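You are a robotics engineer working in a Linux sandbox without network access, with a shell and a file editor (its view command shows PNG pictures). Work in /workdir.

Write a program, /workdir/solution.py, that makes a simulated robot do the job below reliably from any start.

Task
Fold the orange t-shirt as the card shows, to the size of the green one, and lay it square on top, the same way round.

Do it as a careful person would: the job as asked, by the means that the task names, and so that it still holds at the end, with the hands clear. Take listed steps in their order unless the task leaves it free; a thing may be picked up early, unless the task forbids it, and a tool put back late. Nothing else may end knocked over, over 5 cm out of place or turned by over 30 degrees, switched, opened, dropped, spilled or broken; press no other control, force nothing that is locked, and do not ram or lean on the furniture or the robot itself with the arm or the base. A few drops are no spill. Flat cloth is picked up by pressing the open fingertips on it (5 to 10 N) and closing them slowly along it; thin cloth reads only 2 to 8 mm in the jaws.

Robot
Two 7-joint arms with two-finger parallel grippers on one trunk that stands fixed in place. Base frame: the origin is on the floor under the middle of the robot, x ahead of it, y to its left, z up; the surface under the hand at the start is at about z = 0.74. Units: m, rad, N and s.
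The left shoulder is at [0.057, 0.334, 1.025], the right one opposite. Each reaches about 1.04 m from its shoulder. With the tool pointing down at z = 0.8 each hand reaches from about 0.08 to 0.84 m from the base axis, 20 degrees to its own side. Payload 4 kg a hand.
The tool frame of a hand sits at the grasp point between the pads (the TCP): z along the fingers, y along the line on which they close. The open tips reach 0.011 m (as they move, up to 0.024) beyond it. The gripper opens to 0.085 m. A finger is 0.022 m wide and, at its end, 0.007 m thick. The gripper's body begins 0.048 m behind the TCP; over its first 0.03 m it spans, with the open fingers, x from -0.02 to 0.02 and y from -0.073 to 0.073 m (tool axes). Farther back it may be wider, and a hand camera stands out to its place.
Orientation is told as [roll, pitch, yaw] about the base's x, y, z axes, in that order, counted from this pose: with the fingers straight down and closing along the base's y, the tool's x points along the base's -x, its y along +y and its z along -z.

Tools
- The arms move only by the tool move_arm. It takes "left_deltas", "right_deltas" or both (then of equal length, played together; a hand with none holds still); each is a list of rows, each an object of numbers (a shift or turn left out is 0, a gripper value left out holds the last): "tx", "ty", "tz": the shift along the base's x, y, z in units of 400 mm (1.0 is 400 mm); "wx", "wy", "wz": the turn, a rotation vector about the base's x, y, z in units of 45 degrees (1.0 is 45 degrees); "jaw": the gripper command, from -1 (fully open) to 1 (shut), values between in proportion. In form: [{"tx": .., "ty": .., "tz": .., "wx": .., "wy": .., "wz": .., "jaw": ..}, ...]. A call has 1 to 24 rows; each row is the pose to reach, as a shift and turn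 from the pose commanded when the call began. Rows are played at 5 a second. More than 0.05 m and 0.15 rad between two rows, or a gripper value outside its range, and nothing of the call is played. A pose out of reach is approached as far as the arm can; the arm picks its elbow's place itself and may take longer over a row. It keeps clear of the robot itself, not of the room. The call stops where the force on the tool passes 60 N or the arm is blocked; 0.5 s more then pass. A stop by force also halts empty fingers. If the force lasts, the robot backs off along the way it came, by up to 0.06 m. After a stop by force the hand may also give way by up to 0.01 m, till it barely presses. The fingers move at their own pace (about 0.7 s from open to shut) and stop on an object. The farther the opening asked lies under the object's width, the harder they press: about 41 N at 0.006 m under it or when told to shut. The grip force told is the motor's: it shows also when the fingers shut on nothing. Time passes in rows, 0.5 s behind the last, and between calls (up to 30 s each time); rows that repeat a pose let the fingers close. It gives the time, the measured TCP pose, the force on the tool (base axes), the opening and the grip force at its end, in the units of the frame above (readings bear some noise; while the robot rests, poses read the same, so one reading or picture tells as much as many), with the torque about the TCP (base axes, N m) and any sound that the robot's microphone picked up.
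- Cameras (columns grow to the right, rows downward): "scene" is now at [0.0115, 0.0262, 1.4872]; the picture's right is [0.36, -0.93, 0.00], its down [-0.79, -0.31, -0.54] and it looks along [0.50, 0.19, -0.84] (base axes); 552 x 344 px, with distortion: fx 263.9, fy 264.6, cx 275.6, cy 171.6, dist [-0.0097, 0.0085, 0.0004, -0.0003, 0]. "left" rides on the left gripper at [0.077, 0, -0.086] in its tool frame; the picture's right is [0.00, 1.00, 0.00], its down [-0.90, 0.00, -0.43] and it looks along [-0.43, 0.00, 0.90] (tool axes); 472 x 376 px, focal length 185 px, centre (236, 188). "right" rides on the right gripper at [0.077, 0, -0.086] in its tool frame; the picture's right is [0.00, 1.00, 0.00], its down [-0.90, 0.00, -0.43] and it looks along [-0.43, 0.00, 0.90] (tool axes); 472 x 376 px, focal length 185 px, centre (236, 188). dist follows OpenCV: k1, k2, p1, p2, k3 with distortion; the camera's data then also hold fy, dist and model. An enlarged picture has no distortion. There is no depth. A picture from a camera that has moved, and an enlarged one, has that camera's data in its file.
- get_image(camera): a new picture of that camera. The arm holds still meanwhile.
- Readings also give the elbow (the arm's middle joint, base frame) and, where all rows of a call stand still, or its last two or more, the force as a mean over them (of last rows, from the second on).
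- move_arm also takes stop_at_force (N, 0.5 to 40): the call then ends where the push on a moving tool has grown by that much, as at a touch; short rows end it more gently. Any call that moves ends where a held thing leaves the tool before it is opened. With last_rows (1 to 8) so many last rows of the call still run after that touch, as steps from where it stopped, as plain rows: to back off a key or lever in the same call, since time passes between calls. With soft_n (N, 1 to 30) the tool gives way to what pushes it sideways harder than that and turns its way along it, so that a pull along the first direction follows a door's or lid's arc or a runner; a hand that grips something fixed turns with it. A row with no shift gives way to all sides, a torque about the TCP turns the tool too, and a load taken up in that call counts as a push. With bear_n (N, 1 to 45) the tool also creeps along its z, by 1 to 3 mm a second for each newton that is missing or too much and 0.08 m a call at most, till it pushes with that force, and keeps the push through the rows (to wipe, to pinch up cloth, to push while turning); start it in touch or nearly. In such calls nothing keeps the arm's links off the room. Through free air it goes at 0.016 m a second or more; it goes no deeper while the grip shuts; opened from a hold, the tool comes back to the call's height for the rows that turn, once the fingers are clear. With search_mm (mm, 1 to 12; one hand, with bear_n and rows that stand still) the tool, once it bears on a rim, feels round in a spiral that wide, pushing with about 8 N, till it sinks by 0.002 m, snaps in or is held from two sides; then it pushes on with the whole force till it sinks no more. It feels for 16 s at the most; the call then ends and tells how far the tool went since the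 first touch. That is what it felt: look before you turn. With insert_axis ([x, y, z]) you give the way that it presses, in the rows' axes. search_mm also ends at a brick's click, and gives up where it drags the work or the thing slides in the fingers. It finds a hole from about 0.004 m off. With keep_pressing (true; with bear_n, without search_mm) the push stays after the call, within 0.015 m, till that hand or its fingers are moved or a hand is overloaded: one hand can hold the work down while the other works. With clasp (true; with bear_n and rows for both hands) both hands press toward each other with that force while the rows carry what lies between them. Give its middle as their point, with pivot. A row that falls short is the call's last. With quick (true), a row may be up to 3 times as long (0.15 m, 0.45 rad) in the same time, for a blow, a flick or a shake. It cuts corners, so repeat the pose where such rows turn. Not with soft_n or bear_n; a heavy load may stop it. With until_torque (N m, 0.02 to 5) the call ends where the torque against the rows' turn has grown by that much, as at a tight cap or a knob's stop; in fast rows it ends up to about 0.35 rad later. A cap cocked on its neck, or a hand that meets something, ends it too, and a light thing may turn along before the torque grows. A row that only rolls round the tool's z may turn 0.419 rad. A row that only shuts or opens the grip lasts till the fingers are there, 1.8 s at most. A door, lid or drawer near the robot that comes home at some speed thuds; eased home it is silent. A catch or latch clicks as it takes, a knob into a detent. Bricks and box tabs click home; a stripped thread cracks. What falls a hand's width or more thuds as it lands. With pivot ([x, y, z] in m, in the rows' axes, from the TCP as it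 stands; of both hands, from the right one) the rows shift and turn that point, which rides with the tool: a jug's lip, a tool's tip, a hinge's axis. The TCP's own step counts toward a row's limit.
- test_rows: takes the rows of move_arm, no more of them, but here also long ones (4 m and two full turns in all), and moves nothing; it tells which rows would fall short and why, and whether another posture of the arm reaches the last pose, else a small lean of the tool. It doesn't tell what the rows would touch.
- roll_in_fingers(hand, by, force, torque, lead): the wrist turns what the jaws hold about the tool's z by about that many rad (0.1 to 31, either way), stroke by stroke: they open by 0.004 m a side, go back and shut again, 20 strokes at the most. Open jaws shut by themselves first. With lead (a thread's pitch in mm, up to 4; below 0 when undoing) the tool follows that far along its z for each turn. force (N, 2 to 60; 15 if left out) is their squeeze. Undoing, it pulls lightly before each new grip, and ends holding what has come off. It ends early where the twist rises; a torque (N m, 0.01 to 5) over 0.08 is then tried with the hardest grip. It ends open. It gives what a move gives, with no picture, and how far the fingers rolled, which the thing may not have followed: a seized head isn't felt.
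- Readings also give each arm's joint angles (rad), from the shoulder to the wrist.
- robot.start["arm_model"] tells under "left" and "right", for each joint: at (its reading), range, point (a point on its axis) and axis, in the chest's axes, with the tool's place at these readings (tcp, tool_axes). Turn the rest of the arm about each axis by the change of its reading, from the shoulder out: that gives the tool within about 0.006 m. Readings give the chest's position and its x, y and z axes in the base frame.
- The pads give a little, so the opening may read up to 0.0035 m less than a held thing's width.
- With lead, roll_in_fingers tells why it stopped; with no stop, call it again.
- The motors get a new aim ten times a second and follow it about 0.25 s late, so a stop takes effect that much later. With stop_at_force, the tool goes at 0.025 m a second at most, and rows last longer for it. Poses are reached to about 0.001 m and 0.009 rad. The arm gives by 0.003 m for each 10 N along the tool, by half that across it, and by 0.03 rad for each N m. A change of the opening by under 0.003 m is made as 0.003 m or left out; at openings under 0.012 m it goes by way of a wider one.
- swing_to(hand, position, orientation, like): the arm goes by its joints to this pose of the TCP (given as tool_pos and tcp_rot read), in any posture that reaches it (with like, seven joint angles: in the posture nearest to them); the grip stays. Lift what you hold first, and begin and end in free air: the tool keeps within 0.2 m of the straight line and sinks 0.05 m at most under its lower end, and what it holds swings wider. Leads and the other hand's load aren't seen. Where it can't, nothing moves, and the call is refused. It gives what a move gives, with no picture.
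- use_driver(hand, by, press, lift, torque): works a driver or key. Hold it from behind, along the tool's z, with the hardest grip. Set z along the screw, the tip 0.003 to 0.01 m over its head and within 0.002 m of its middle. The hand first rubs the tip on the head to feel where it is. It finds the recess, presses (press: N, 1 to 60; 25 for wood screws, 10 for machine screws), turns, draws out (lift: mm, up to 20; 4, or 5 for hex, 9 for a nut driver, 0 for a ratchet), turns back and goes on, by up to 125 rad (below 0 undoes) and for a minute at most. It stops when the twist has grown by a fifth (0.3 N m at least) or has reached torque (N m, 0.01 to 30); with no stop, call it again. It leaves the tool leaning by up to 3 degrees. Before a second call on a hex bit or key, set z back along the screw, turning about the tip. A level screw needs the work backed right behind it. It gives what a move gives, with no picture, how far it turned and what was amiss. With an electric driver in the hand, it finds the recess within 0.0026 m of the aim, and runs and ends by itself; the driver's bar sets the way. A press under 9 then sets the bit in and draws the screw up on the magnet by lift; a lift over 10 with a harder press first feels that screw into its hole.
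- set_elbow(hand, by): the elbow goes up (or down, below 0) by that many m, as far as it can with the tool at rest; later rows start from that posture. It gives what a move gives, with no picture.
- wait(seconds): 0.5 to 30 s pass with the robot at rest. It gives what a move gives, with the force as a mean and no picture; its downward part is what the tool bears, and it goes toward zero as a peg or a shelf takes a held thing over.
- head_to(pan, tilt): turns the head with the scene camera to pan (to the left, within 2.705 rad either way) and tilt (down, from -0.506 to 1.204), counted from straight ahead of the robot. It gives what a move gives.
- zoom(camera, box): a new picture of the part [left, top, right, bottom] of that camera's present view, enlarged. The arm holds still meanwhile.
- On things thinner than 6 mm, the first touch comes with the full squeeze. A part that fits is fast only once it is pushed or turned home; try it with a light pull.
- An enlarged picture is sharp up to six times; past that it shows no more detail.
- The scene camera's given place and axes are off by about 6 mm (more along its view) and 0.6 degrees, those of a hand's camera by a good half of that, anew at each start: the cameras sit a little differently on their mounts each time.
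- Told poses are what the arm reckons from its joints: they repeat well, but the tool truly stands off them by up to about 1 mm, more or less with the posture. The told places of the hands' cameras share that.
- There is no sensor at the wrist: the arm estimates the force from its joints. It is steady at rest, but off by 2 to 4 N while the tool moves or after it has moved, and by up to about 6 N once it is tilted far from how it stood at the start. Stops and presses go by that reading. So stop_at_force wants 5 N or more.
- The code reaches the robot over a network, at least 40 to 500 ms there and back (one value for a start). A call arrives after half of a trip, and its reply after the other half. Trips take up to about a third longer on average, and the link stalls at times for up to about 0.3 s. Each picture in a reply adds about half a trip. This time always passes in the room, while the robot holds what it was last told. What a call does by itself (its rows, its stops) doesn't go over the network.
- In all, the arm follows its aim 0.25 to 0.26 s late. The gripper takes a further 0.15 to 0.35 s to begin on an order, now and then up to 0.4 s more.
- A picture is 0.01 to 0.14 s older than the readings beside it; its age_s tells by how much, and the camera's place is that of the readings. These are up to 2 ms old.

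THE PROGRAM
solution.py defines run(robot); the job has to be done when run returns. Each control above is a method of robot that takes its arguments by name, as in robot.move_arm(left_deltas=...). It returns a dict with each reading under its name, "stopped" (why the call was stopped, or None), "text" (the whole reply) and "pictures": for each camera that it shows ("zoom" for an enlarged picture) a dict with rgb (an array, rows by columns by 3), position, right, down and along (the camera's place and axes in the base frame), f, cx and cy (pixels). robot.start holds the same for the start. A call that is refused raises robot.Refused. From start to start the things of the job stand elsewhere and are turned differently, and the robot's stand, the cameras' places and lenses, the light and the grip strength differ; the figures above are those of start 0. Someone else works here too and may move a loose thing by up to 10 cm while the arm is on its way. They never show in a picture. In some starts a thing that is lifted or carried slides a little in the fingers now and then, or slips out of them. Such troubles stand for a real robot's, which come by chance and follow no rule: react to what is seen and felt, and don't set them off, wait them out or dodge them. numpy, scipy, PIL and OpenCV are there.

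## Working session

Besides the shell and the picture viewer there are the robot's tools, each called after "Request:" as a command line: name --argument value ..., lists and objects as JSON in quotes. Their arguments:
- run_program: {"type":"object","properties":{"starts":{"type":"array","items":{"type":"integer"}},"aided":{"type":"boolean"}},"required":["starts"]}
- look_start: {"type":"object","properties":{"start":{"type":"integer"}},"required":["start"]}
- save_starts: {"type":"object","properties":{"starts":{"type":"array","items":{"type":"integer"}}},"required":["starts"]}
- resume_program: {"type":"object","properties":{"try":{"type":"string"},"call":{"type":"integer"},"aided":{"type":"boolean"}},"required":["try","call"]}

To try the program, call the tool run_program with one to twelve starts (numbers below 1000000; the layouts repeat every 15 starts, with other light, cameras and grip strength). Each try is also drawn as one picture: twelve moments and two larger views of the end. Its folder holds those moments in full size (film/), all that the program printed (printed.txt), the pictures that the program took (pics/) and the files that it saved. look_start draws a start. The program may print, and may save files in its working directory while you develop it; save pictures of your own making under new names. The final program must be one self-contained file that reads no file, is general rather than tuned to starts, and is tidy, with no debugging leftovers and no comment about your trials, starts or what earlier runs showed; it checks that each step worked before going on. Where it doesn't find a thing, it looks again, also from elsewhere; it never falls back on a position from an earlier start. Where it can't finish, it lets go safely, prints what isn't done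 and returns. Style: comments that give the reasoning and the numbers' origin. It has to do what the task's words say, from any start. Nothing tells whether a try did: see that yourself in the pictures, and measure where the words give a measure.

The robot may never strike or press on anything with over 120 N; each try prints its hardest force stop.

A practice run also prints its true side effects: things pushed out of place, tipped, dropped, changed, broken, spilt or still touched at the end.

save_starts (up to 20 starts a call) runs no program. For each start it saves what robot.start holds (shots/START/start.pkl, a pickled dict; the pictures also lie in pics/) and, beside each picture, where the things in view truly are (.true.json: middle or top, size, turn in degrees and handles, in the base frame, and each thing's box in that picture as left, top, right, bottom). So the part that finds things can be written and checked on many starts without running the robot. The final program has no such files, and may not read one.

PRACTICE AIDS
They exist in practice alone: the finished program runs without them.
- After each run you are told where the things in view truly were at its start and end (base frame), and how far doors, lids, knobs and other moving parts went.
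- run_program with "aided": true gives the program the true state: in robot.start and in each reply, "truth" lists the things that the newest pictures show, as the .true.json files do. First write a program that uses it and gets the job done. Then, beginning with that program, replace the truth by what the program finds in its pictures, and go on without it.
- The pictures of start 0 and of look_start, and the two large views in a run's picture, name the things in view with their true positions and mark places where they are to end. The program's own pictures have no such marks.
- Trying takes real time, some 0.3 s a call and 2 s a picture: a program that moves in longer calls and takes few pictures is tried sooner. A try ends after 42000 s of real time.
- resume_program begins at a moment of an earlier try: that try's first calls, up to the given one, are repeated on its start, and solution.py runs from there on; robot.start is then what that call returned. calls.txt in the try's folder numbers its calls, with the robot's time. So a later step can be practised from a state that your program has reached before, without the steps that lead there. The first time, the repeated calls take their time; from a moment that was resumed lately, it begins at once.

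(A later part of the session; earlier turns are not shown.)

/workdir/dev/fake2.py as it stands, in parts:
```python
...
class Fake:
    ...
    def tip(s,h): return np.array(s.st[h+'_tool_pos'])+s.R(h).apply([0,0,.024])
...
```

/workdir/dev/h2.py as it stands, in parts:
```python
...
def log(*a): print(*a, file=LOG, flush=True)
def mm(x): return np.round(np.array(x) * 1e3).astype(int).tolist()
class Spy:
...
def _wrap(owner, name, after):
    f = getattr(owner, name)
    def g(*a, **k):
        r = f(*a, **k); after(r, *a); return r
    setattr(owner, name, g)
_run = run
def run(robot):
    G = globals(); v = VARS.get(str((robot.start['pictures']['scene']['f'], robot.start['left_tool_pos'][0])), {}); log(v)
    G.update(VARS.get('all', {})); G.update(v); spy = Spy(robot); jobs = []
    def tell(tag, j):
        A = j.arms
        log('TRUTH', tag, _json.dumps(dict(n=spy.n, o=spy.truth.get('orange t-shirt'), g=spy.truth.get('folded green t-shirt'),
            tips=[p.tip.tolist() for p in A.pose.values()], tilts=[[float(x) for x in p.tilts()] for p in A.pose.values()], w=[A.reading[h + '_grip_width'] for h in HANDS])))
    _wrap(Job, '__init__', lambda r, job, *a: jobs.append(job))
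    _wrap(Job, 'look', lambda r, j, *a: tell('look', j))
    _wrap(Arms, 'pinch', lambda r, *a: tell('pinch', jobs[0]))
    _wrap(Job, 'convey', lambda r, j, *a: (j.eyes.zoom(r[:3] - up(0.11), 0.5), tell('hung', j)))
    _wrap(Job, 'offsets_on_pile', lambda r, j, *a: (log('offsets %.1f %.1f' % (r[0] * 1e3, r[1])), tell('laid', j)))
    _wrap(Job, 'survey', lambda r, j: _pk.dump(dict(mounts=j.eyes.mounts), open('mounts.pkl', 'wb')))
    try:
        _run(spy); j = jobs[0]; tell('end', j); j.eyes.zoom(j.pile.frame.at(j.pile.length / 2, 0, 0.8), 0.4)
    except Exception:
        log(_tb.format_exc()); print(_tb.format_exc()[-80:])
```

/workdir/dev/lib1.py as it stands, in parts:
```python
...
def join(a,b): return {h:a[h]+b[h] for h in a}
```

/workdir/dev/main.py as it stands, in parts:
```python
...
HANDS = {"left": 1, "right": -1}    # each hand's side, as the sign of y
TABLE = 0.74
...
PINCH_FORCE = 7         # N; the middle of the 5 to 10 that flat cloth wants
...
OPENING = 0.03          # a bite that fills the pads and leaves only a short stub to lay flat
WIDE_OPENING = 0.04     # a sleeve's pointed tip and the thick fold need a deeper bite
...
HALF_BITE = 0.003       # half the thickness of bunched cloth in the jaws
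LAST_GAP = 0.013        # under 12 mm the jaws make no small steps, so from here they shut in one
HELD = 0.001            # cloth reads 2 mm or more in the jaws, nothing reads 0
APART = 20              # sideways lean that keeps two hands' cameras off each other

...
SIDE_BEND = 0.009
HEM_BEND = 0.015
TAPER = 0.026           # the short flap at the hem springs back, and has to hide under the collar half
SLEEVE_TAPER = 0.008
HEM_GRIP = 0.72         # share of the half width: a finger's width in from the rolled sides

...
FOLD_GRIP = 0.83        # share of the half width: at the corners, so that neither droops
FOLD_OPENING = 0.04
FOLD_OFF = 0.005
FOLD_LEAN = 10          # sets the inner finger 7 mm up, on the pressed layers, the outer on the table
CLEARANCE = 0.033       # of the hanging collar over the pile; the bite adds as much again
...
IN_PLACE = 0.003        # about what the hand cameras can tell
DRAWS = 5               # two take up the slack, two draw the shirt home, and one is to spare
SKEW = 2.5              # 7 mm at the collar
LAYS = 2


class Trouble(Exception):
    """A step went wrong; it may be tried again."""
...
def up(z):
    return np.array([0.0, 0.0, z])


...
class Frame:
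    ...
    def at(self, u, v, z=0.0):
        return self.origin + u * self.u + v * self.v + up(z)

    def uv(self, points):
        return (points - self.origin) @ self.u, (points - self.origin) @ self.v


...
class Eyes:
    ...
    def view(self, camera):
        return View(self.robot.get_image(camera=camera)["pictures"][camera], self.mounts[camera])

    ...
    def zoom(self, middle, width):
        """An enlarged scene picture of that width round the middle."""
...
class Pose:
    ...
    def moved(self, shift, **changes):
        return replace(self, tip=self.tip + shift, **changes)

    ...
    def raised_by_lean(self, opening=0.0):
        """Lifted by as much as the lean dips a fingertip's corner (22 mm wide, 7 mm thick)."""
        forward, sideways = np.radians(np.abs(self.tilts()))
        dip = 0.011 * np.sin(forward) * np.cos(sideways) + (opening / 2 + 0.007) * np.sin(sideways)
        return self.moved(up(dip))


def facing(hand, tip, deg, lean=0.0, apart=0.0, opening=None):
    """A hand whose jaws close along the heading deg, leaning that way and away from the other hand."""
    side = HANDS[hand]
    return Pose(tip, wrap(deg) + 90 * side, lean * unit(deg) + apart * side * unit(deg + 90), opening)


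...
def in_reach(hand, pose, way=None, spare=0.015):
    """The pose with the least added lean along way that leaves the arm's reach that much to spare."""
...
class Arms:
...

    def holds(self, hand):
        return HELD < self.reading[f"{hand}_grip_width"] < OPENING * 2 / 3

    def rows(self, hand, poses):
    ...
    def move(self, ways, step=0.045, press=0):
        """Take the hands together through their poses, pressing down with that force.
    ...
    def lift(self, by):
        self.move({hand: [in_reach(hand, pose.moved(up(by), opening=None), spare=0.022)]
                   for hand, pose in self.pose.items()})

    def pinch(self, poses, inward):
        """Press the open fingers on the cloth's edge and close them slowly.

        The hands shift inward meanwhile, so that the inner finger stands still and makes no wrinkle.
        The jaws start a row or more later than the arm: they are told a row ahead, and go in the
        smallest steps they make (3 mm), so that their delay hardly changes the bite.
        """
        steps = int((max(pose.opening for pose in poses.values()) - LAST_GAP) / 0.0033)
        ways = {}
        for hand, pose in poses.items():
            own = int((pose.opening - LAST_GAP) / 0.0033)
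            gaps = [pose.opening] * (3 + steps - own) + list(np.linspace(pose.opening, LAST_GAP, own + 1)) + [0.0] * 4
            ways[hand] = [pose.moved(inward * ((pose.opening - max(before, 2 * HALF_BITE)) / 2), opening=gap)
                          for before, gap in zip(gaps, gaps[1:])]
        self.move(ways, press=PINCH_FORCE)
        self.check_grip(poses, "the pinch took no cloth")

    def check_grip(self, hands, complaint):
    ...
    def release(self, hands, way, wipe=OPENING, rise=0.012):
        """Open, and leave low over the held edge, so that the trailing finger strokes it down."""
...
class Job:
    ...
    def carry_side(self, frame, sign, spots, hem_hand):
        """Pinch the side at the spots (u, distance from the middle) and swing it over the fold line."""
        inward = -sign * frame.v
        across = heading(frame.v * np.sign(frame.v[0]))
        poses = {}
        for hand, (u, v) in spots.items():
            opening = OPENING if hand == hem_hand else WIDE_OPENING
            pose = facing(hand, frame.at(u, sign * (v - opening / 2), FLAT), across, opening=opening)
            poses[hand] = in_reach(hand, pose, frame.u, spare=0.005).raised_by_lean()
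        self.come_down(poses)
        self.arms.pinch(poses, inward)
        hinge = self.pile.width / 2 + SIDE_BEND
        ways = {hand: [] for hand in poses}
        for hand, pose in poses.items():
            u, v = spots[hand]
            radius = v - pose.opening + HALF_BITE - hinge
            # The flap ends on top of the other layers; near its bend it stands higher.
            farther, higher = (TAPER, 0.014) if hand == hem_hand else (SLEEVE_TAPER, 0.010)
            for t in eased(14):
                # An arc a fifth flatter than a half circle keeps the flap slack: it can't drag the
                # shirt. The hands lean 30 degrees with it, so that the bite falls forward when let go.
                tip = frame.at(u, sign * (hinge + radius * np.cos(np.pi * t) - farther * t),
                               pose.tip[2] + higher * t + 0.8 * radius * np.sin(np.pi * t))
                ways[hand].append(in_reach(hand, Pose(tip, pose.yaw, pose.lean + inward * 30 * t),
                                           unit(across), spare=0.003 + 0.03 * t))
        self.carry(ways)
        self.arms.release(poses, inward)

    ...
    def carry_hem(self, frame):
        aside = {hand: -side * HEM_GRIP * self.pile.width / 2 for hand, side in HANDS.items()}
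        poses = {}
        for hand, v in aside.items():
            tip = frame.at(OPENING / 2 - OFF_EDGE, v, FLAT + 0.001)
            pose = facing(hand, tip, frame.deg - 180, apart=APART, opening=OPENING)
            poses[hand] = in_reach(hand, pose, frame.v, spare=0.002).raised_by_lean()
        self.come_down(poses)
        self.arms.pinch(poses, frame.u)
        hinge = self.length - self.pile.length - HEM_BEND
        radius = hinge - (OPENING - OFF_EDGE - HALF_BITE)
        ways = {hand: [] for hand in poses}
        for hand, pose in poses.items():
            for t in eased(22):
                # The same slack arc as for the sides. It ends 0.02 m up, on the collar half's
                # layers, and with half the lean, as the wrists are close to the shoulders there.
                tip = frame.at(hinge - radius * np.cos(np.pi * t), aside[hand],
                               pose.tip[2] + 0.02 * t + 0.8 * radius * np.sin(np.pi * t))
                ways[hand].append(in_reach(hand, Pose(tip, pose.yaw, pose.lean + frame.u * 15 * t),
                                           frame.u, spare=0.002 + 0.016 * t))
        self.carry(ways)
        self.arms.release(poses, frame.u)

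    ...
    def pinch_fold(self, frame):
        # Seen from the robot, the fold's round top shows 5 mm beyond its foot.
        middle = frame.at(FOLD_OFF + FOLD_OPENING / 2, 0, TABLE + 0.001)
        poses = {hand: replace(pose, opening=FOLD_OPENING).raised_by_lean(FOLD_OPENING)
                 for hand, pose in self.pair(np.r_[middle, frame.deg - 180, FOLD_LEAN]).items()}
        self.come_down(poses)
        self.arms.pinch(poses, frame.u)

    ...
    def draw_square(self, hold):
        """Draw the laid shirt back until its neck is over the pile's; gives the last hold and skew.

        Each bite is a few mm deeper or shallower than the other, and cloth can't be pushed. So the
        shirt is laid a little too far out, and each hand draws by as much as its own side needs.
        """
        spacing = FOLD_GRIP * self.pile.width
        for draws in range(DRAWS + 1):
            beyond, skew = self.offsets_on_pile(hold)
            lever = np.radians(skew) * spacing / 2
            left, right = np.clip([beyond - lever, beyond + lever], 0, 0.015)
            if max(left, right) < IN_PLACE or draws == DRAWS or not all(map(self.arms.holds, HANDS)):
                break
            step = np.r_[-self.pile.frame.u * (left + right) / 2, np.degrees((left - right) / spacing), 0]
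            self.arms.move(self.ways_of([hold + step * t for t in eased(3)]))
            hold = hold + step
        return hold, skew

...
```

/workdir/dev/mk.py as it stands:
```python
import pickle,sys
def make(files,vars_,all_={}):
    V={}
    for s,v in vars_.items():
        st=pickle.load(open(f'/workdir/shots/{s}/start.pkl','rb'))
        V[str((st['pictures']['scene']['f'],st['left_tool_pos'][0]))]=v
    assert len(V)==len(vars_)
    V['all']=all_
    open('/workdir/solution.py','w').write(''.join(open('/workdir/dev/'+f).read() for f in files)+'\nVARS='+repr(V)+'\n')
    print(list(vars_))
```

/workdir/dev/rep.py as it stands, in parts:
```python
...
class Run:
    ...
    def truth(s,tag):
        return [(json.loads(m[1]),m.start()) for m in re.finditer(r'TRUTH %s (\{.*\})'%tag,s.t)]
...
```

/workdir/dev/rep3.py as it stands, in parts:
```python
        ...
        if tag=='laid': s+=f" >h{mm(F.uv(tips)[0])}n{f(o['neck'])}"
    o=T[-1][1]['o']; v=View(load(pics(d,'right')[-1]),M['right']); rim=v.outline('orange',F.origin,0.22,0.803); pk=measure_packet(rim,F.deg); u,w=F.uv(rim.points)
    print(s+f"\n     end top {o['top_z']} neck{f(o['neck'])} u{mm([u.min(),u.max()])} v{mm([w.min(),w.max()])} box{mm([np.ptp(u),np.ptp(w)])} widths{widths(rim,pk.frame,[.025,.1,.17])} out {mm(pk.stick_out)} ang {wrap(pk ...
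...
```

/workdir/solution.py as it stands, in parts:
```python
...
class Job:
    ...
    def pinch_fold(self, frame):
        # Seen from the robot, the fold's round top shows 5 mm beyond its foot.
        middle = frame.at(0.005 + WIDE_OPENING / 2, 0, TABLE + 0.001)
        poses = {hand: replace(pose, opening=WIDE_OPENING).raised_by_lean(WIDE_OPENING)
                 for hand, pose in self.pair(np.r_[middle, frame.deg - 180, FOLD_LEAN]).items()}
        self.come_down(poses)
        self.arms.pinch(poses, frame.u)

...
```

View /tmp/a.png

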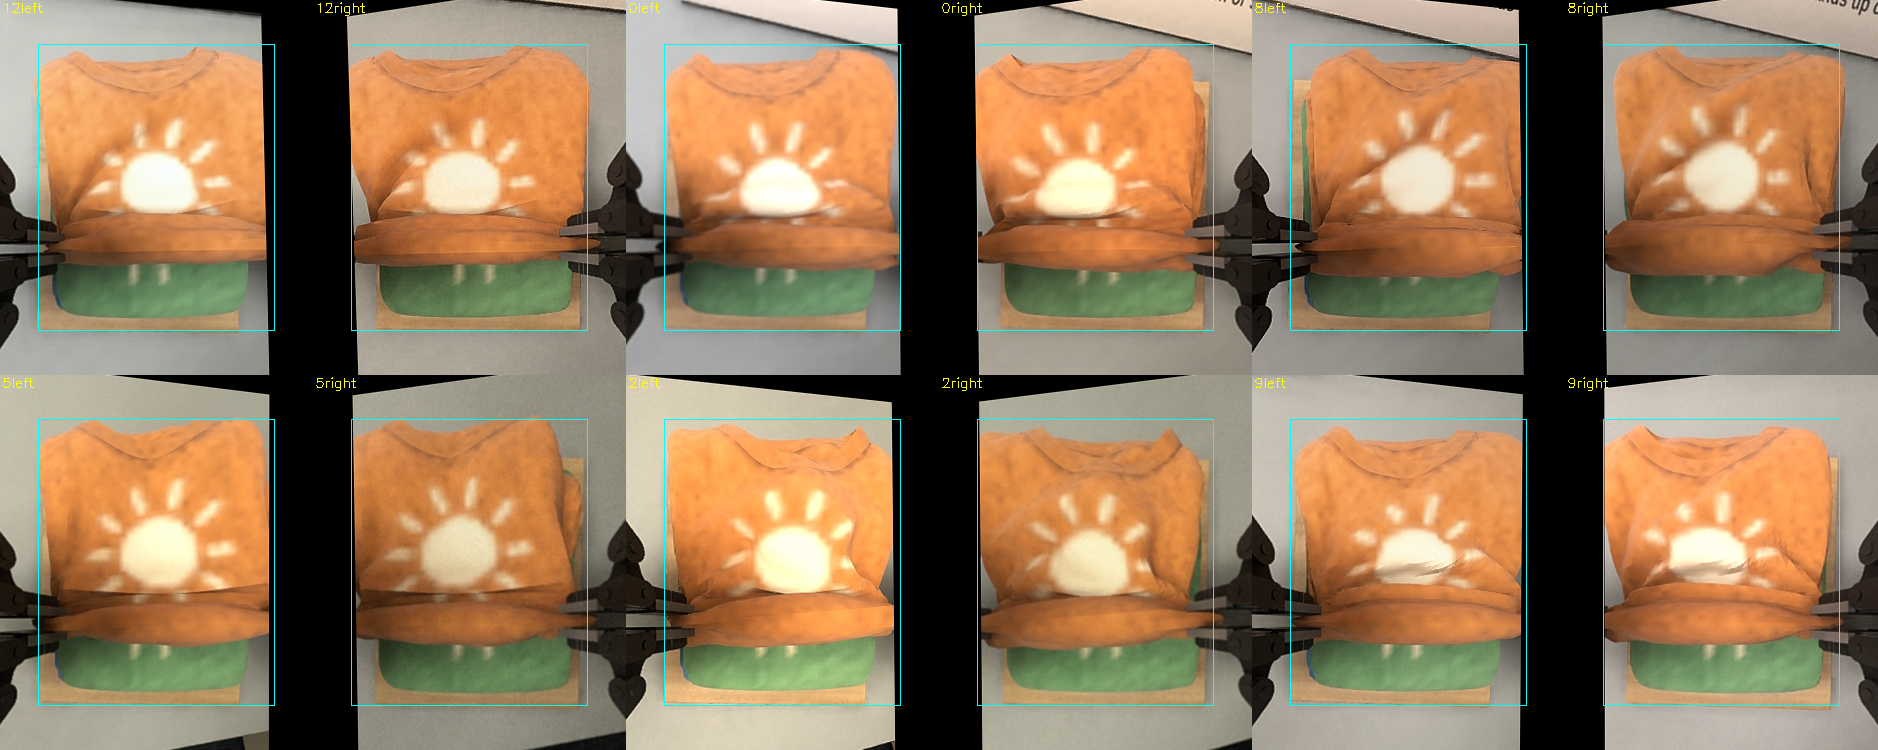

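```bash
cd /workdir; grep 'TRUTH end' runs/027_start9/log.txt; ls; ls /tmp/*card* dev/*.png runs/00[0-3]*/pics/*zoom*.png 2>/dev/null | head -20
```

```text
TRUTH end {"n": 103, "o": {"name": "orange t-shirt", "centre": [0.452, -0.294, 0.806], "corners": [[0.361, -0.369, 0.822], [0.561, -0.372, 0.799], [0.554, -0.21, 0.802], [0.36, -0.209, 0.809]], "top_z": 0.827, "own_corners": [[0.56, -0.265, 0.8], [0.542, -0.337, 0.795], [0.482, -0.252, 0.805], [0.471, -0.359, 0.805]], "lies_open": 0.25, "neck": [0.566, -0.29, 0.796]}, "g": {"name": "folded green t-shirt", "centre": [0.463, -0.295, 0.78], "size": [0.189, 0.229, 0.021], "yaw": -93.0, "tilt": 0, "foot_top_z": [0.77, 0.791]}, "tips": [[0.49, 0.26, 1.03], [0.4612058789804512, -0.4142714727544015, 0.98]], "tilts": [[18.0, 1.0941412138400793e-15], [25.0, -1.5543122344752192e-15]], "w": [0.03, 0.0852]}
__pycache__
dev
pics
runs
shots
solution.py
start0
runs/002_start0/pics/005_zoom.png
runs/002_start0/pics/007_zoom.png
runs/003_start0/pics/008_zoom.png
runs/003_start0/pics/009_zoom.png
runs/003_start0/pics/012_zoom.png
runs/003_start0/pics/013_zoom.png
runs/003_start0/pics/015_zoom.png
runs/003_start0/pics/016_zoom.png
```

```bash
cd /workdir; ls runs | head -8; ls runs/001*/pics runs/002_start0/pics pics | head -60
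```

```text
002_start0
003_start0
005_start0
005_start15
005_start30
005_start45
006_start0
006_start15
pics:

runs/002_start0/pics:
000_left.json
000_left.png
000_right.json
000_right.png
000_scene.json
000_scene.png
004_scene.json
004_scene.png
005_zoom.json
005_zoom.png
007_zoom.json
007_zoom.pngls: cannot access 'runs/001*/pics': No such file or directory
```

View /workdir/runs/002_start0/pics/005_zoom.png

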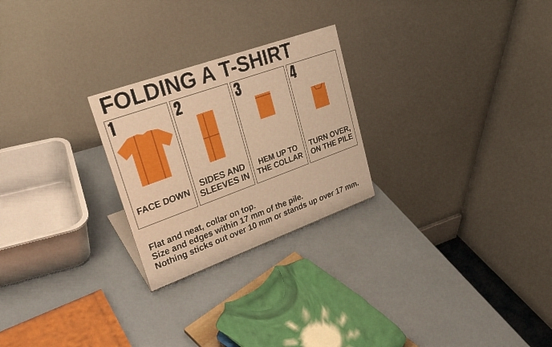

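```bash
cd /workdir/dev; python - <<'E'
s=open('main.py').read()
def rep(a,b):
    global s
    assert s.count(a)==1,a
    s=s.replace(a,b)
rep("""LAST_GAP = 0.013        # under 12 mm the jaws make no small steps, so from here they shut in one
HELD = 0.001            # cloth reads 2 mm or more in the jaws, nothing reads 0
""","""JAW_STEP = 0.0033       # just over the least step that the jaws make
LAST_GAP = 0.013        # under 12 mm they make no small steps, so from here they shut in one
HELD = 0.001            # cloth reads 2 mm or more in the jaws, nothing reads 0
""")
rep("""HEM_BEND = 0.015
TAPER = 0.026           # the short flap at the hem springs back, and has to hide under the collar half
SLEEVE_TAPER = 0.008
""","""HEM_BEND = 0.012
HEM_TAPER = 0.026       # the short flap at the hem springs back, and has to hide under the collar half
SLEEVE_TAPER = 0.008    # what each side rolls out again at the shoulder while the shirt hangs
""")
rep("(TAPER, 0.014)","(HEM_TAPER, 0.014)")
rep("""FOLD_OPENING = 0.04
FOLD_OFF = 0.005
""","""ALL_PLIES = 0.0055      # between the 7 to 8 mm of the whole fold in the jaws and the 4 of its upper half
""")
rep("""        middle = frame.at(FOLD_OFF + FOLD_OPENING / 2, 0, TABLE + 0.001)
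        poses = {hand: replace(pose, opening=FOLD_OPENING).raised_by_lean(FOLD_OPENING)
""","""        middle = frame.at(0.005 + WIDE_OPENING / 2, 0, TABLE + 0.001)
        poses = {hand: replace(pose, opening=WIDE_OPENING).raised_by_lean(WIDE_OPENING)
""")
rep("""        self.arms.pinch(poses, frame.u)

    def hanging_up""","""        self.arms.pinch(poses, frame.u)
        if min(map(self.arms.width, HANDS)) < ALL_PLIES:    # lifted like that, the halves would splay
            self.arms.release(HANDS, -frame.u)
            raise Trouble("the pinch took only the upper plies")

    def hanging_up""")
rep("""    def holds(self, hand):
        return HELD < self.reading[f"{hand}_grip_width"] < OPENING * 2 / 3
""","""    def width(self, hand):
        return self.reading[f"{hand}_grip_width"]

    def holds(self, hand):
        return HELD < self.width(hand) < OPENING * 2 / 3
""")
a=s.index("        The jaws start a row or more later than the arm"); b=s.index("        self.move(ways, press=PINCH_FORCE)")
s=s[:a]+'''        The jaws start a row or more later than the arm: they are told a row ahead, and go in the
        smallest steps they make, so that their delay hardly changes the bite.
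        """
        closing = {hand: np.linspace(pose.opening, LAST_GAP, int((pose.opening - LAST_GAP) / JAW_STEP) + 1)
                   for hand, pose in poses.items()}
        rows = max(map(len, closing.values()))
        ways = {}
        for hand, pose in poses.items():
            # Three rows to bear down and four to shut; the narrower bite waits, so both end together.
            gaps = [pose.opening] * (3 + rows - len(closing[hand])) + [*closing[hand]] + [0.0] * 4
            ways[hand] = [pose.moved(inward * (pose.opening / 2 - max(before / 2, HALF_BITE)), opening=gap)
                          for before, gap in zip(gaps, gaps[1:])]
'''+s[b:]
rep("""            left, right = np.clip([beyond - lever, beyond + lever], 0, 0.015)
""","""            # Each hand stays a bite inside the pile's near edge, as that much cloth falls behind it.
            room = np.array([self.pile.frame.uv(pose.tip)[0] for pose in self.arms.pose.values()]) - OPENING
            left, right = np.clip(np.minimum([beyond - lever, beyond + lever], room), 0, DRAW)
""")
rep("""DRAWS = 5               # two take up the slack, two draw the shirt home, and one is to spare
""","""DRAW = 0.015            # the most between two looks; about the slack in the cloth behind a hand
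DRAWS = 5               # two take up that slack, two draw the shirt home, and one is to spare
""")
rep("""LAYS = 2
""","""LAYS = 2                # no more, as the sides roll out a little each time the shirt hangs
""")
open('main.py','w').write(s)
h=open('h2.py').read()
h=h.replace("""    try:
        _run(spy); j = jobs[0]; tell('end', j); j.eyes.zoom(j.pile.frame.at(j.pile.length / 2, 0, 0.8), 0.4)
""","""    if v.get('RETRY'):
        keep = G['ALL_PLIES']; G['ALL_PLIES'] = 0.02
        _wrap(Job, 'let_go', lambda *a: G.update(ALL_PLIES=keep))
    try:
        _run(spy); j = jobs[0]; tell('end', j); j.eyes.zoom(j.pile.frame.at(j.pile.length / 2, 0, 0.8), 0.4)
        A = j.arms; F = j.pile.frame; tops = [spy.truth['orange t-shirt']['top_z']]
        for u, w in G.get('PATS', []):
            P = {h: in_reach(h, facing(h, F.at(u, s * w, j.pile_top + 0.035), F.deg, 0, APART, 0.0), F.u) for h, s in HANDS.items()}
            A.move({h: [p.moved(up(0.09)), p.moved(up(0.02)), p] for h, p in P.items()})
            A.move({h: [p] * 12 for h, p in P.items()}, press=6); log('pat', mm([p.tip[2] for p in A.pose.values()]))
            A.lift(0.09); j.eyes.view('left'); tops.append(spy.truth['orange t-shirt']['top_z'])
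        log('TOPS', tops)
""")
open('h2.py','w').write(h)
r=open('rep3.py').read()
r=r.replace("o=T[-1][1]['o'];","s+=' '+' '.join(re.findall(r'TOPS.*',t)); o=T[-1][1]['o'];")
open('rep3.py','w').write(r)
E
sed -i 's/s.st\[h+._grip_width.\]=0.003 if h in s.held/s.st[h+"_grip_width"]=(0.007 if s.npinch>3 else 0.003) if h in s.held/' fake2.py; timeout 500 python fake2.py /workdir/dev/main.py 3 2>&1 | tail -4
python -c "
from mk import make
R=dict(RETRY=1)
make(['main.py','h2.py'],{0:{},1:{},2:R,4:{},5:{},7:{},8:R,10:{},11:{},12:{},13:R,14:{}},dict(PATS=[(0.02,0.07),(0.11,0.07)]))"
```

```text
not done: laying it square and neat (0.222 x 0.180 m on a pile of 0.221 x 0.180, edges within 0.031, 0.001 sticks out)
3 calls 95 t 151 pinches 4 cpu 5
[0, 1, 2, 4, 5, 7, 8, 10, 11, 12, 13, 14]
```

Request:
run_program --starts '[0,1,2,4,5,7,8,10,11,12,13,14]' --aided true

```text
start 0: the program ran to its end; ended at 234 s after 112 calls; force stops 0; side effects: none; picture: runs/028_start0/film.png
truly, at the start (base frame, m): orange t-shirt middle [0.53, 0.116, 0.742], its own corners (two of the hem, then the upper outer ends) [[0.715, -0.101, 0.742], [0.383, -0.129, 0.742], [0.268, 0.209, 0.743], [0.771, 0.252, 0.743]], the middle of its top edge [0.512, 0.318, 0.742], 100% lying open; folded green t-shirt middle [0.492, -0.331, 0.78], turned -72.0 degrees; folded blue t-shirt middle [0.49, -0.325, 0.759], turned -75.0 degrees; pile board middle [0.489, -0.329, 0.744], turned -74.0 degrees; folding card middle [0.787, -0.369, 0.873], turned -86.0 degrees
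truly, at the end (base frame, m): orange t-shirt middle [0.476, -0.334, 0.804], its own corners (two of the hem, then the upper outer ends) [[0.568, -0.254, 0.802], [0.593, -0.335, 0.801], [0.493, -0.282, 0.805], [0.517, -0.378, 0.8]], the middle of its top edge [0.58, -0.293, 0.799], 25% lying open; folded green t-shirt middle [0.492, -0.331, 0.78], turned -72.0 degrees; folded blue t-shirt middle [0.49, -0.325, 0.759], turned -75.0 degrees; pile board middle [0.489, -0.329, 0.744], turned -74.0 degrees; folding card middle [0.787, -0.369, 0.873], turned -86.0 degrees
folded and on the pile: 0.230 x 0.173 m on a pile of 0.220 x 0.179, edges within 0.011, 0.007 sticks out

start 1: the program ran to its end; ended at 241 s after 112 calls; force stops 0; side effects: none; picture: runs/028_start1/film.png
truly, at the start (base frame, m): orange t-shirt middle [0.53, 0.153, 0.742], its own corners (two of the hem, then the upper outer ends) [[0.381, 0.397, 0.742], [0.713, 0.372, 0.742], [0.772, 0.02, 0.743], [0.269, 0.058, 0.743]], the middle of its top edge [0.514, -0.048, 0.742], 100% lying open; folded green t-shirt middle [0.415, -0.273, 0.78], turned -106.0 degrees; folded blue t-shirt middle [0.413, -0.269, 0.759], turned -109.0 degrees; pile board middle [0.413, -0.269, 0.744], turned -107.0 degrees
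truly, at the end (base frame, m): orange t-shirt middle [0.397, -0.265, 0.805], its own corners (two of the hem, then the upper outer ends) [[0.494, -0.258, 0.815], [0.468, -0.336, 0.796], [0.431, -0.211, 0.8], [0.419, -0.316, 0.809]], the middle of its top edge [0.502, -0.297, 0.795], 25% lying open; folded green t-shirt middle [0.415, -0.273, 0.78], turned -106.0 degrees; folded blue t-shirt middle [0.413, -0.269, 0.759], turned -109.0 degrees; pile board middle [0.413, -0.269, 0.744], turned -107.0 degrees; folding card middle [0.743, -0.307, 0.873], turned -91.0 degrees
folded and on the pile: 0.229 x 0.180 m on a pile of 0.221 x 0.180, edges within 0.013, 0.006 sticks out

start 2: the program ran to its end; ended at 209 s after 121 calls; force stops 0; side effects: none; picture: runs/028_start2/film.png
truly, at the start (base frame, m): orange t-shirt middle [0.58, 0.203, 0.742], its own corners (two of the hem, then the upper outer ends) [[0.408, 0.431, 0.742], [0.74, 0.44, 0.742], [0.836, 0.096, 0.743], [0.331, 0.082, 0.743]], the middle of its top edge [0.586, 0.001, 0.742], 100% lying open; folded green t-shirt middle [0.486, -0.223, 0.78], turned -106.0 degrees; folded blue t-shirt middle [0.484, -0.22, 0.759], turned -109.0 degrees; pile board middle [0.484, -0.22, 0.744], turned -107.0 degrees
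truly, at the end (base frame, m): orange t-shirt middle [0.472, -0.22, 0.803], its own corners (two of the hem, then the upper outer ends) [[0.584, -0.198, 0.795], [0.562, -0.286, 0.796], [0.511, -0.176, 0.799], [0.499, -0.27, 0.805]], the middle of its top edge [0.578, -0.257, 0.792], 27% lying open; folded green t-shirt middle [0.486, -0.223, 0.78], turned -106.0 degrees; folded blue t-shirt middle [0.484, -0.22, 0.759], turned -109.0 degrees; pile board middle [0.484, -0.22, 0.744], turned -107.0 degrees; folding card middle [0.86, -0.255, 0.873], turned -94.0 degrees
trying again: the pinch took only the upper plies
folded and on the pile: 0.235 x 0.183 m on a pile of 0.223 x 0.182, edges within 0.008, 0.011 sticks out

start 4: the program ran to its end; ended at 205 s after 112 calls; force stops 0; side effects: none; picture: runs/028_start4/film.png
truly, at the start (base frame, m): orange t-shirt middle [0.53, 0.166, 0.742], its own corners (two of the hem, then the upper outer ends) [[0.712, -0.054, 0.742], [0.379, -0.077, 0.742], [0.27, 0.263, 0.743], [0.774, 0.298, 0.743]], the middle of its top edge [0.516, 0.368, 0.742], 100% lying open; folded green t-shirt middle [0.415, -0.25, 0.78], turned -112.0 degrees; folded blue t-shirt middle [0.414, -0.242, 0.759], turned -115.0 degrees; pile board middle [0.414, -0.246, 0.744], turned -113.0 degrees
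truly, at the end (base frame, m): orange t-shirt middle [0.402, -0.247, 0.804], its own corners (two of the hem, then the upper outer ends) [[0.508, -0.244, 0.812], [0.487, -0.321, 0.798], [0.443, -0.201, 0.805], [0.405, -0.311, 0.808]], the middle of its top edge [0.507, -0.284, 0.796], 25% lying open; folded green t-shirt middle [0.415, -0.25, 0.78], turned -112.0 degrees; folded blue t-shirt middle [0.413, -0.242, 0.759], turned -115.0 degrees; pile board middle [0.414, -0.246, 0.744], turned -113.0 degrees; folding card middle [0.778, -0.317, 0.873], turned -82.0 degrees
folded and on the pile: 0.229 x 0.178 m on a pile of 0.222 x 0.180, edges within 0.008, 0.005 sticks out

start 5: the program ran to its end; ended at 269 s after 137 calls; force stops 0; side effects: none; picture: runs/028_start5/film.png
truly, at the start (base frame, m): orange t-shirt middle [0.53, 0.116, 0.742], its own corners (two of the hem, then the upper outer ends) [[0.697, -0.115, 0.742], [0.364, -0.116, 0.742], [0.277, 0.23, 0.743], [0.782, 0.232, 0.743]], the middle of its top edge [0.529, 0.319, 0.742], 100% lying open; folded green t-shirt middle [0.417, -0.373, 0.78], turned -101.0 degrees; folded blue t-shirt middle [0.415, -0.373, 0.759], turned -104.0 degrees; pile board middle [0.414, -0.369, 0.744], turned -102.0 degrees
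truly, at the end (base frame, m): orange t-shirt middle [0.419, -0.371, 0.802], its own corners (two of the hem, then the upper outer ends) [[0.519, -0.295, 0.776], [0.503, -0.415, 0.799], [0.474, -0.34, 0.803], [0.459, -0.423, 0.802]], the middle of its top edge [0.526, -0.419, 0.787], 29% lying open; folded green t-shirt middle [0.416, -0.373, 0.78], turned -101.0 degrees; folded blue t-shirt middle [0.415, -0.373, 0.759], turned -104.0 degrees; pile board middle [0.414, -0.369, 0.744], turned -102.0 degrees; folding card middle [0.831, -0.363, 0.873], turned -92.0 degrees
folded and on the pile: 0.226 x 0.193 m on a pile of 0.221 x 0.180, edges within 0.014, 0.011 sticks out

start 7: the program ran to its end; ended at 199 s after 109 calls; force stops 0; side effects: none; picture: runs/028_start7/film.png
truly, at the start (base frame, m): orange t-shirt middle [0.53, 0.116, 0.742], its own corners (two of the hem, then the upper outer ends) [[0.697, -0.116, 0.742], [0.364, -0.116, 0.742], [0.278, 0.231, 0.743], [0.782, 0.231, 0.743]], the middle of its top edge [0.53, 0.319, 0.742], 100% lying open; folded green t-shirt middle [0.478, -0.302, 0.78], turned -96.0 degrees; folded blue t-shirt middle [0.477, -0.304, 0.759], turned -99.0 degrees; pile board middle [0.476, -0.298, 0.744], turned -97.0 degrees; folding card middle [0.779, -0.354, 0.873], turned -91.0 degrees
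truly, at the end (base frame, m): orange t-shirt middle [0.461, -0.297, 0.804], its own corners (two of the hem, then the upper outer ends) [[0.558, -0.265, 0.809], [0.557, -0.361, 0.795], [0.495, -0.25, 0.804], [0.487, -0.356, 0.8]], the middle of its top edge [0.576, -0.296, 0.795], 26% lying open; folded green t-shirt middle [0.478, -0.302, 0.78], turned -96.0 degrees; folded blue t-shirt middle [0.477, -0.304, 0.759], turned -99.0 degrees; pile board middle [0.476, -0.298, 0.744], turned -97.0 degrees; folding card middle [0.779, -0.354, 0.873], turned -91.0 degrees
folded and on the pile: 0.231 x 0.185 m on a pile of 0.221 x 0.180, edges within 0.009, 0.009 sticks out

start 8: the program ran to its end; ended at 252 s after 118 calls; force stops 0; side effects: none; picture: runs/028_start8/film.png
truly, at the start (base frame, m): orange t-shirt middle [0.53, 0.116, 0.742], its own corners (two of the hem, then the upper outer ends) [[0.707, -0.108, 0.742], [0.374, -0.123, 0.742], [0.272, 0.219, 0.743], [0.777, 0.242, 0.743]], the middle of its top edge [0.52, 0.318, 0.742], 100% lying open; folded green t-shirt middle [0.473, -0.371, 0.78], turned -77.0 degrees; folded blue t-shirt middle [0.472, -0.362, 0.759], turned -80.0 degrees; pile board middle [0.469, -0.369, 0.744], turned -79.0 degrees; folding card middle [0.757, -0.362, 0.873], turned -91.0 degrees
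truly, at the end (base frame, m): orange t-shirt middle [0.459, -0.376, 0.805], its own corners (two of the hem, then the upper outer ends) [[0.553, -0.32, 0.797], [0.558, -0.394, 0.797], [0.487, -0.325, 0.811], [0.488, -0.432, 0.799]], the middle of its top edge [0.572, -0.346, 0.792], 25% lying open; folded green t-shirt middle [0.473, -0.371, 0.78], turned -77.0 degrees; folded blue t-shirt middle [0.472, -0.362, 0.759], turned -80.0 degrees; pile board middle [0.469, -0.369, 0.744], turned -79.0 degrees; folding card middle [0.757, -0.362, 0.873], turned -91.0 degrees
trying again: the pinch took only the upper plies
folded and on the pile: 0.232 x 0.173 m on a pile of 0.221 x 0.181, edges within 0.007, 0.005 sticks out

start 10: the program ran to its end; ended at 249 s after 113 calls; force stops 0; side effects: none; picture: runs/028_start10/film.png
truly, at the start (base frame, m): orange t-shirt middle [0.529, 0.103, 0.742], its own corners (two of the hem, then the upper outer ends) [[0.385, 0.35, 0.742], [0.716, 0.319, 0.742], [0.77, -0.034, 0.743], [0.268, 0.012, 0.743]], the middle of its top edge [0.511, -0.098, 0.742], 100% lying open
truly, at the end (base frame, m): orange t-shirt middle [0.461, -0.36, 0.806], its own corners (two of the hem, then the upper outer ends) [[0.558, -0.376, 0.812], [0.531, -0.444, 0.799], [0.495, -0.331, 0.806], [0.468, -0.426, 0.818]], the middle of its top edge [0.558, -0.409, 0.795], 25% lying open; folded green t-shirt middle [0.471, -0.37, 0.78], turned -118.0 degrees; folded blue t-shirt middle [0.469, -0.362, 0.759], turned -121.0 degrees; pile board middle [0.47, -0.366, 0.744], turned -119.0 degrees; folding card middle [0.827, -0.374, 0.873], turned -84.0 degrees
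folded and on the pile: 0.227 x 0.172 m on a pile of 0.222 x 0.181, edges within 0.018, 0.006 sticks out

start 11: the program ran to its end; ended at 198 s after 103 calls; force stops 0; side effects: none; picture: runs/028_start11/film.png
truly, at the start (base frame, m): orange t-shirt middle [0.53, 0.166, 0.742], its own corners (two of the hem, then the upper outer ends) [[0.694, -0.068, 0.742], [0.361, -0.064, 0.742], [0.279, 0.284, 0.743], [0.784, 0.278, 0.743]], the middle of its top edge [0.532, 0.369, 0.742], 100% lying open; folded green t-shirt middle [0.44, -0.262, 0.78], turned -96.0 degrees; folded blue t-shirt middle [0.439, -0.264, 0.759], turned -99.0 degrees; pile board middle [0.438, -0.258, 0.744], turned -98.0 degrees
truly, at the end (base frame, m): orange t-shirt middle [0.437, -0.258, 0.804], its own corners (two of the hem, then the upper outer ends) [[0.544, -0.228, 0.795], [0.538, -0.307, 0.798], [0.473, -0.208, 0.804], [0.45, -0.321, 0.8]], the middle of its top edge [0.546, -0.257, 0.794], 25% lying open; folded green t-shirt middle [0.44, -0.262, 0.78], turned -96.0 degrees; folded blue t-shirt middle [0.439, -0.264, 0.759], turned -99.0 degrees; pile board middle [0.438, -0.258, 0.744], turned -98.0 degrees; folding card middle [0.754, -0.308, 0.873], turned -90.0 degrees
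folded and on the pile: 0.222 x 0.180 m on a pile of 0.220 x 0.178, edges within 0.011, 0.006 sticks out

start 12: the program ran to its end; ended at 198 s after 109 calls; force stops 0; side effects: none; picture: runs/028_start12/film.png
truly, at the start (base frame, m): orange t-shirt middle [0.53, 0.116, 0.742], its own corners (two of the hem, then the upper outer ends) [[0.711, -0.104, 0.742], [0.379, -0.126, 0.742], [0.27, 0.214, 0.743], [0.774, 0.247, 0.743]], the middle of its top edge [0.516, 0.318, 0.742], 100% lying open; folded green t-shirt middle [0.455, -0.347, 0.78], turned -82.0 degrees; folded blue t-shirt middle [0.455, -0.338, 0.759], turned -84.0 degrees; pile board middle [0.452, -0.344, 0.744], turned -83.0 degrees; folding card middle [0.777, -0.362, 0.873], turned -89.0 degrees
truly, at the end (base frame, m): orange t-shirt middle [0.449, -0.35, 0.805], its own corners (two of the hem, then the upper outer ends) [[0.54, -0.3, 0.798], [0.542, -0.368, 0.797], [0.464, -0.296, 0.804], [0.48, -0.409, 0.802]], the middle of its top edge [0.556, -0.321, 0.793], 25% lying open; folded green t-shirt middle [0.455, -0.347, 0.78], turned -82.0 degrees; folded blue t-shirt middle [0.455, -0.339, 0.759], turned -84.0 degrees; pile board middle [0.452, -0.344, 0.744], turned -83.0 degrees; folding card middle [0.777, -0.362, 0.873], turned -89.0 degrees
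folded and on the pile: 0.223 x 0.176 m on a pile of 0.221 x 0.180, edges within 0.010, 0.010 sticks out

start 13: the program ran to its end; ended at 228 s after 125 calls; force stops 0; side effects: none; picture: runs/028_start13/film.png
truly, at the start (base frame, m): orange t-shirt middle [0.53, 0.116, 0.742], its own corners (two of the hem, then the upper outer ends) [[0.697, -0.116, 0.742], [0.364, -0.116, 0.742], [0.278, 0.231, 0.743], [0.782, 0.231, 0.743]], the middle of its top edge [0.53, 0.319, 0.742], 100% lying open; folded green t-shirt middle [0.496, -0.359, 0.78], turned -103.0 degrees; folded blue t-shirt middle [0.495, -0.358, 0.759], turned -105.0 degrees; pile board middle [0.494, -0.355, 0.744], turned -104.0 degrees
truly, at the end (base frame, m): orange t-shirt middle [0.488, -0.355, 0.805], its own corners (two of the hem, then the upper outer ends) [[0.602, -0.336, 0.798], [0.572, -0.417, 0.797], [0.525, -0.32, 0.805], [0.496, -0.418, 0.802]], the middle of its top edge [0.598, -0.371, 0.795], 25% lying open; folded green t-shirt middle [0.496, -0.359, 0.78], turned -103.0 degrees; folded blue t-shirt middle [0.495, -0.358, 0.759], turned -105.0 degrees; pile board middle [0.494, -0.355, 0.744], turned -104.0 degrees; folding card middle [0.809, -0.366, 0.873], turned -98.0 degrees
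trying again: the pinch took only the upper plies
folded and on the pile: 0.227 x 0.174 m on a pile of 0.221 x 0.180, edges within 0.011, 0.005 sticks out

start 14: the program ran to its end; ended at 192 s after 109 calls; force stops 0; side effects: none; picture: runs/028_start14/film.png
truly, at the start (base frame, m): orange t-shirt middle [0.53, 0.103, 0.742], its own corners (two of the hem, then the upper outer ends) [[0.383, 0.348, 0.742], [0.715, 0.321, 0.742], [0.772, -0.032, 0.743], [0.269, 0.01, 0.743]], the middle of its top edge [0.513, -0.098, 0.742], 100% lying open; folded green t-shirt middle [0.41, -0.3, 0.78], turned -72.0 degrees; folded blue t-shirt middle [0.408, -0.294, 0.759], turned -74.0 degrees; pile board middle [0.407, -0.298, 0.744], turned -73.0 degrees
truly, at the end (base frame, m): orange t-shirt middle [0.39, -0.302, 0.803], its own corners (two of the hem, then the upper outer ends) [[0.485, -0.234, 0.795], [0.507, -0.302, 0.802], [0.388, -0.241, 0.799], [0.427, -0.331, 0.803]], the middle of its top edge [0.496, -0.27, 0.801], 26% lying open; folded green t-shirt middle [0.41, -0.3, 0.78], turned -72.0 degrees; folded blue t-shirt middle [0.408, -0.294, 0.759], turned -74.0 degrees; pile board middle [0.407, -0.298, 0.744], turned -73.0 degrees; folding card middle [0.763, -0.371, 0.873], turned -84.0 degrees
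folded and on the pile: 0.228 x 0.181 m on a pile of 0.220 x 0.179, edges within 0.009, 0.007 sticks out
```

```bash
cd /workdir/dev; cp main_019.py ../solution.py; cp main.py main_028.py; python rep3.py 028; grep -H offsets ../runs/028_start*/log.txt | sed 's/.*start//;s/.log.txt:offsets//' | awk '{a[$1]=a[$1]" | "$2" "$3} END{for(k in a)print k,a[k]}' | sort -n
```

```text
  0 {} packet 229 [173, 173, 173]
     hung w[6.6, 7.3] neck[1, 177] hem[37, 191][-39, 189] >h[-46, -45]n[107, 6] >h[-54, -50]n[107, 7] >h[-62, -56]n[100, 11] >h[-65, -59]n[98, 10] TOPS [0.828, 0.827, 0.825]
     end top 0.828 neck[97, 11] u[-118, 114] v[-87, 99] box[231, 186] widths[175, 167, 181] out 7 ang 3.1
  1 {} packet 224 [169, 170, 168]
     hung w[7.7, 7.1] neck[7, 188] hem[33, 190][-40, 189] >h[-47, -45]n[112, 8] >h[-62, -60]n[105, 10] >h[-69, -75]n[96, 6] >h[-70, -79]n[93, 3] TOPS [0.829, 0.828, 0.826]
     end top 0.829 neck[93, 2] u[-121, 105] v[-89, 97] box[227, 187] widths[173, 179, 184] out 5 ang 2.3
  2 {'RETRY': 1} packet 223 [167, 173, 174]
     hung w[7.2, 7.2] neck[-18, 182] hem[39, 187][-48, 182] >h[-48, -46]n[110, -15] >h[-63, -53]n[102, -9] >h[-69, -53]n[100, -6] TOPS [0.824, 0.824, 0.822]
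     end top 0.824 neck[100, -7] u[-119, 113] v[-97, 99] box[232, 196] widths[178, 179, 196] out 10 ang 1.7
  4 {} packet 228 [173, 174, 173]
     hung w[6.4, 7.2] neck[-3, 183] hem[38, 195][-36, 191] >h[-46, -44]n[112, 1] >h[-59, -54]n[106, 1] >h[-66, -58]n[103, 3] >h[-69, -59]n[101, 4] TOPS [0.826, 0.826, 0.825]
     end top 0.826 neck[99, 2] u[-117, 117] v[-96, 95] box[235, 191] widths[181, 174, 184] out 5 ang 3.1
  5 {} packet 222 [171, 173, 170]
     hung w[5.9, 6.8] neck[-39, 186] hem[42, 195][-48, 189] >h[-47, -45]n[119, -42] >h[-62, -49]n[116, -38] >h[-76, -51]n[113, -32] >h[-82, -52]n[111, -27] >h[-82, -55]n[109, -28]
     hung w[4.9, 6.5] neck[-39, 189] hem[56, 193][-45, 190] >h[-63, -29]n[123, -7] >h[-63, -33]n[122, -9] >h[-63, -38]n[120, -13] >h[-63, -42]n[119, -18] >h[-63, -48]n[117, -22] >h[-64, -53]n[116, -26] TOPS [0.829, 0.828, 0.824]
     end top 0.829 neck[117, -26] u[-108, 121] v[-105, 105] box[229, 209] widths[181, 194, 198] out 11 ang -1.0
  7 {} packet 227 [172, 174, 175]
     hung w[7.2, 7.2] neck[12, 183] hem[40, 195][-43, 192] >h[-47, -44]n[113, 20] >h[-59, -59]n[104, 20] >h[-65, -71]n[97, 16] TOPS [0.826, 0.826, 0.825]
     end top 0.826 neck[97, 17] u[-124, 113] v[-95, 104] box[237, 199] widths[177, 184, 196] out 9 ang 1.3
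  8 {'RETRY': 1} packet 221 [167, 173, 176]
     hung w[6.5, 7.2] neck[-2, 180] hem[30, 185][-42, 182] >h[-47, -45]n[106, 1] >h[-51, -45]n[105, 2] TOPS [0.833, 0.833, 0.831]
     end top 0.833 neck[104, 2] u[-117, 114] v[-92, 89] box[231, 182] widths[173, 166, 181] out 5 ang -0.4
 10 {} packet 224 [169, 168, 169]
     hung w[6.8, 6.5] neck[9, 179] hem[36, 189][-34, 189] >h[-48, -45]n[106, 17] >h[-50, -60]n[100, 14] >h[-50, -69]n[97, 7] >h[-50, -72]n[95, 5] TOPS [0.833, 0.833, 0.831]
     end top 0.833 neck[95, 6] u[-122, 113] v[-85, 100] box[235, 185] widths[170, 167, 176] out 5 ang 4.2
 11 {} packet 228 [172, 173, 174]
     hung w[6.8, 7.2] neck[6, 180] hem[35, 190][-42, 193] >h[-45, -44]n[107, 18] TOPS [0.827, 0.827, 0.826]
     end top 0.827 neck[107, 17] u[-110, 122] v[-88, 102] box[232, 190] widths[176, 180, 189] out 6 ang 2.1
 12 {} packet 223 [171, 173, 170]
     hung w[6.5, 6.8] neck[2, 185] hem[28, 191][-40, 186] >h[-48, -44]n[111, 11] >h[-55, -48]n[109, 12] >h[-61, -51]n[105, 13] TOPS [0.83, 0.829, 0.829]
     end top 0.83 neck[105, 13] u[-108, 119] v[-93, 99] box[227, 192] widths[173, 175, 189] out 10 ang 2.7
 13 {'RETRY': 1} packet 226 [164, 168, 170]
     hung w[7.2, 7.2] neck[10, 178] hem[34, 192][-41, 189] >h[-48, -45]n[106, 15] >h[-50, -50]n[106, 14] >h[-51, -54]n[105, 13] >h[-53, -57]n[103, 11] TOPS [0.828, 0.828, 0.827]
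     end top 0.828 neck[103, 11] u[-112, 114] v[-85, 98] box[226, 183] widths[174, 171, 179] out 5 ang 2.2
 14 {} packet 225 [170, 172, 171]
     hung w[6.7, 6.7] neck[2, 178] hem[36, 190][-28, 192] >h[-48, -45]n[101, 5] >h[-54, -56]n[99, 7] >h[-59, -66]n[91, 3] TOPS [0.826, 0.825, 0.824]
     end top 0.826 neck[91, 2] u[-121, 105] v[-89, 99] box[226, 188] widths[173, 179, 186] out 7 ang 1.1
0  | 6.8 -1.0 | 7.1 -0.8 | 2.8 -0.2 | 0.0 0.1
1  | 18.5 2.6 | 11.5 3.4 | 2.1 1.4 | 0.3 0.6
2  | 11.6 -3.9 | 3.2 -2.1 | 0.1 -1.1
4  | 11.6 -1.3 | 5.5 -1.0 | 2.2 -0.7 | -0.3 -0.6
5  | 17.1 -10.0 | 12.1 -8.1 | 7.7 -4.9 | 7.3 -3.2 | 6.9 -3.0 | 2.0 1.8 | 1.9 2.1 | 1.5 2.5 | 2.8 2.2 | 2.9 1.5 | 3.4 0.8
7  | 14.7 2.1 | 8.7 1.9 | -1.1 1.2
8  | 1.3 -2.0 | 1.0 -1.5
10  | 11.4 6.6 | 2.9 4.9 | -0.9 3.0 | -2.1 2.3
11  | 1.2 0.7
12  | 5.5 -1.3 | 4.4 -1.1 | 1.9 -0.7
13  | 3.3 1.1 | 2.8 1.0 | 2.4 0.7 | 1.5 0.3
14  | 8.5 1.9 | 7.6 2.0 | 0.0 0.8
```

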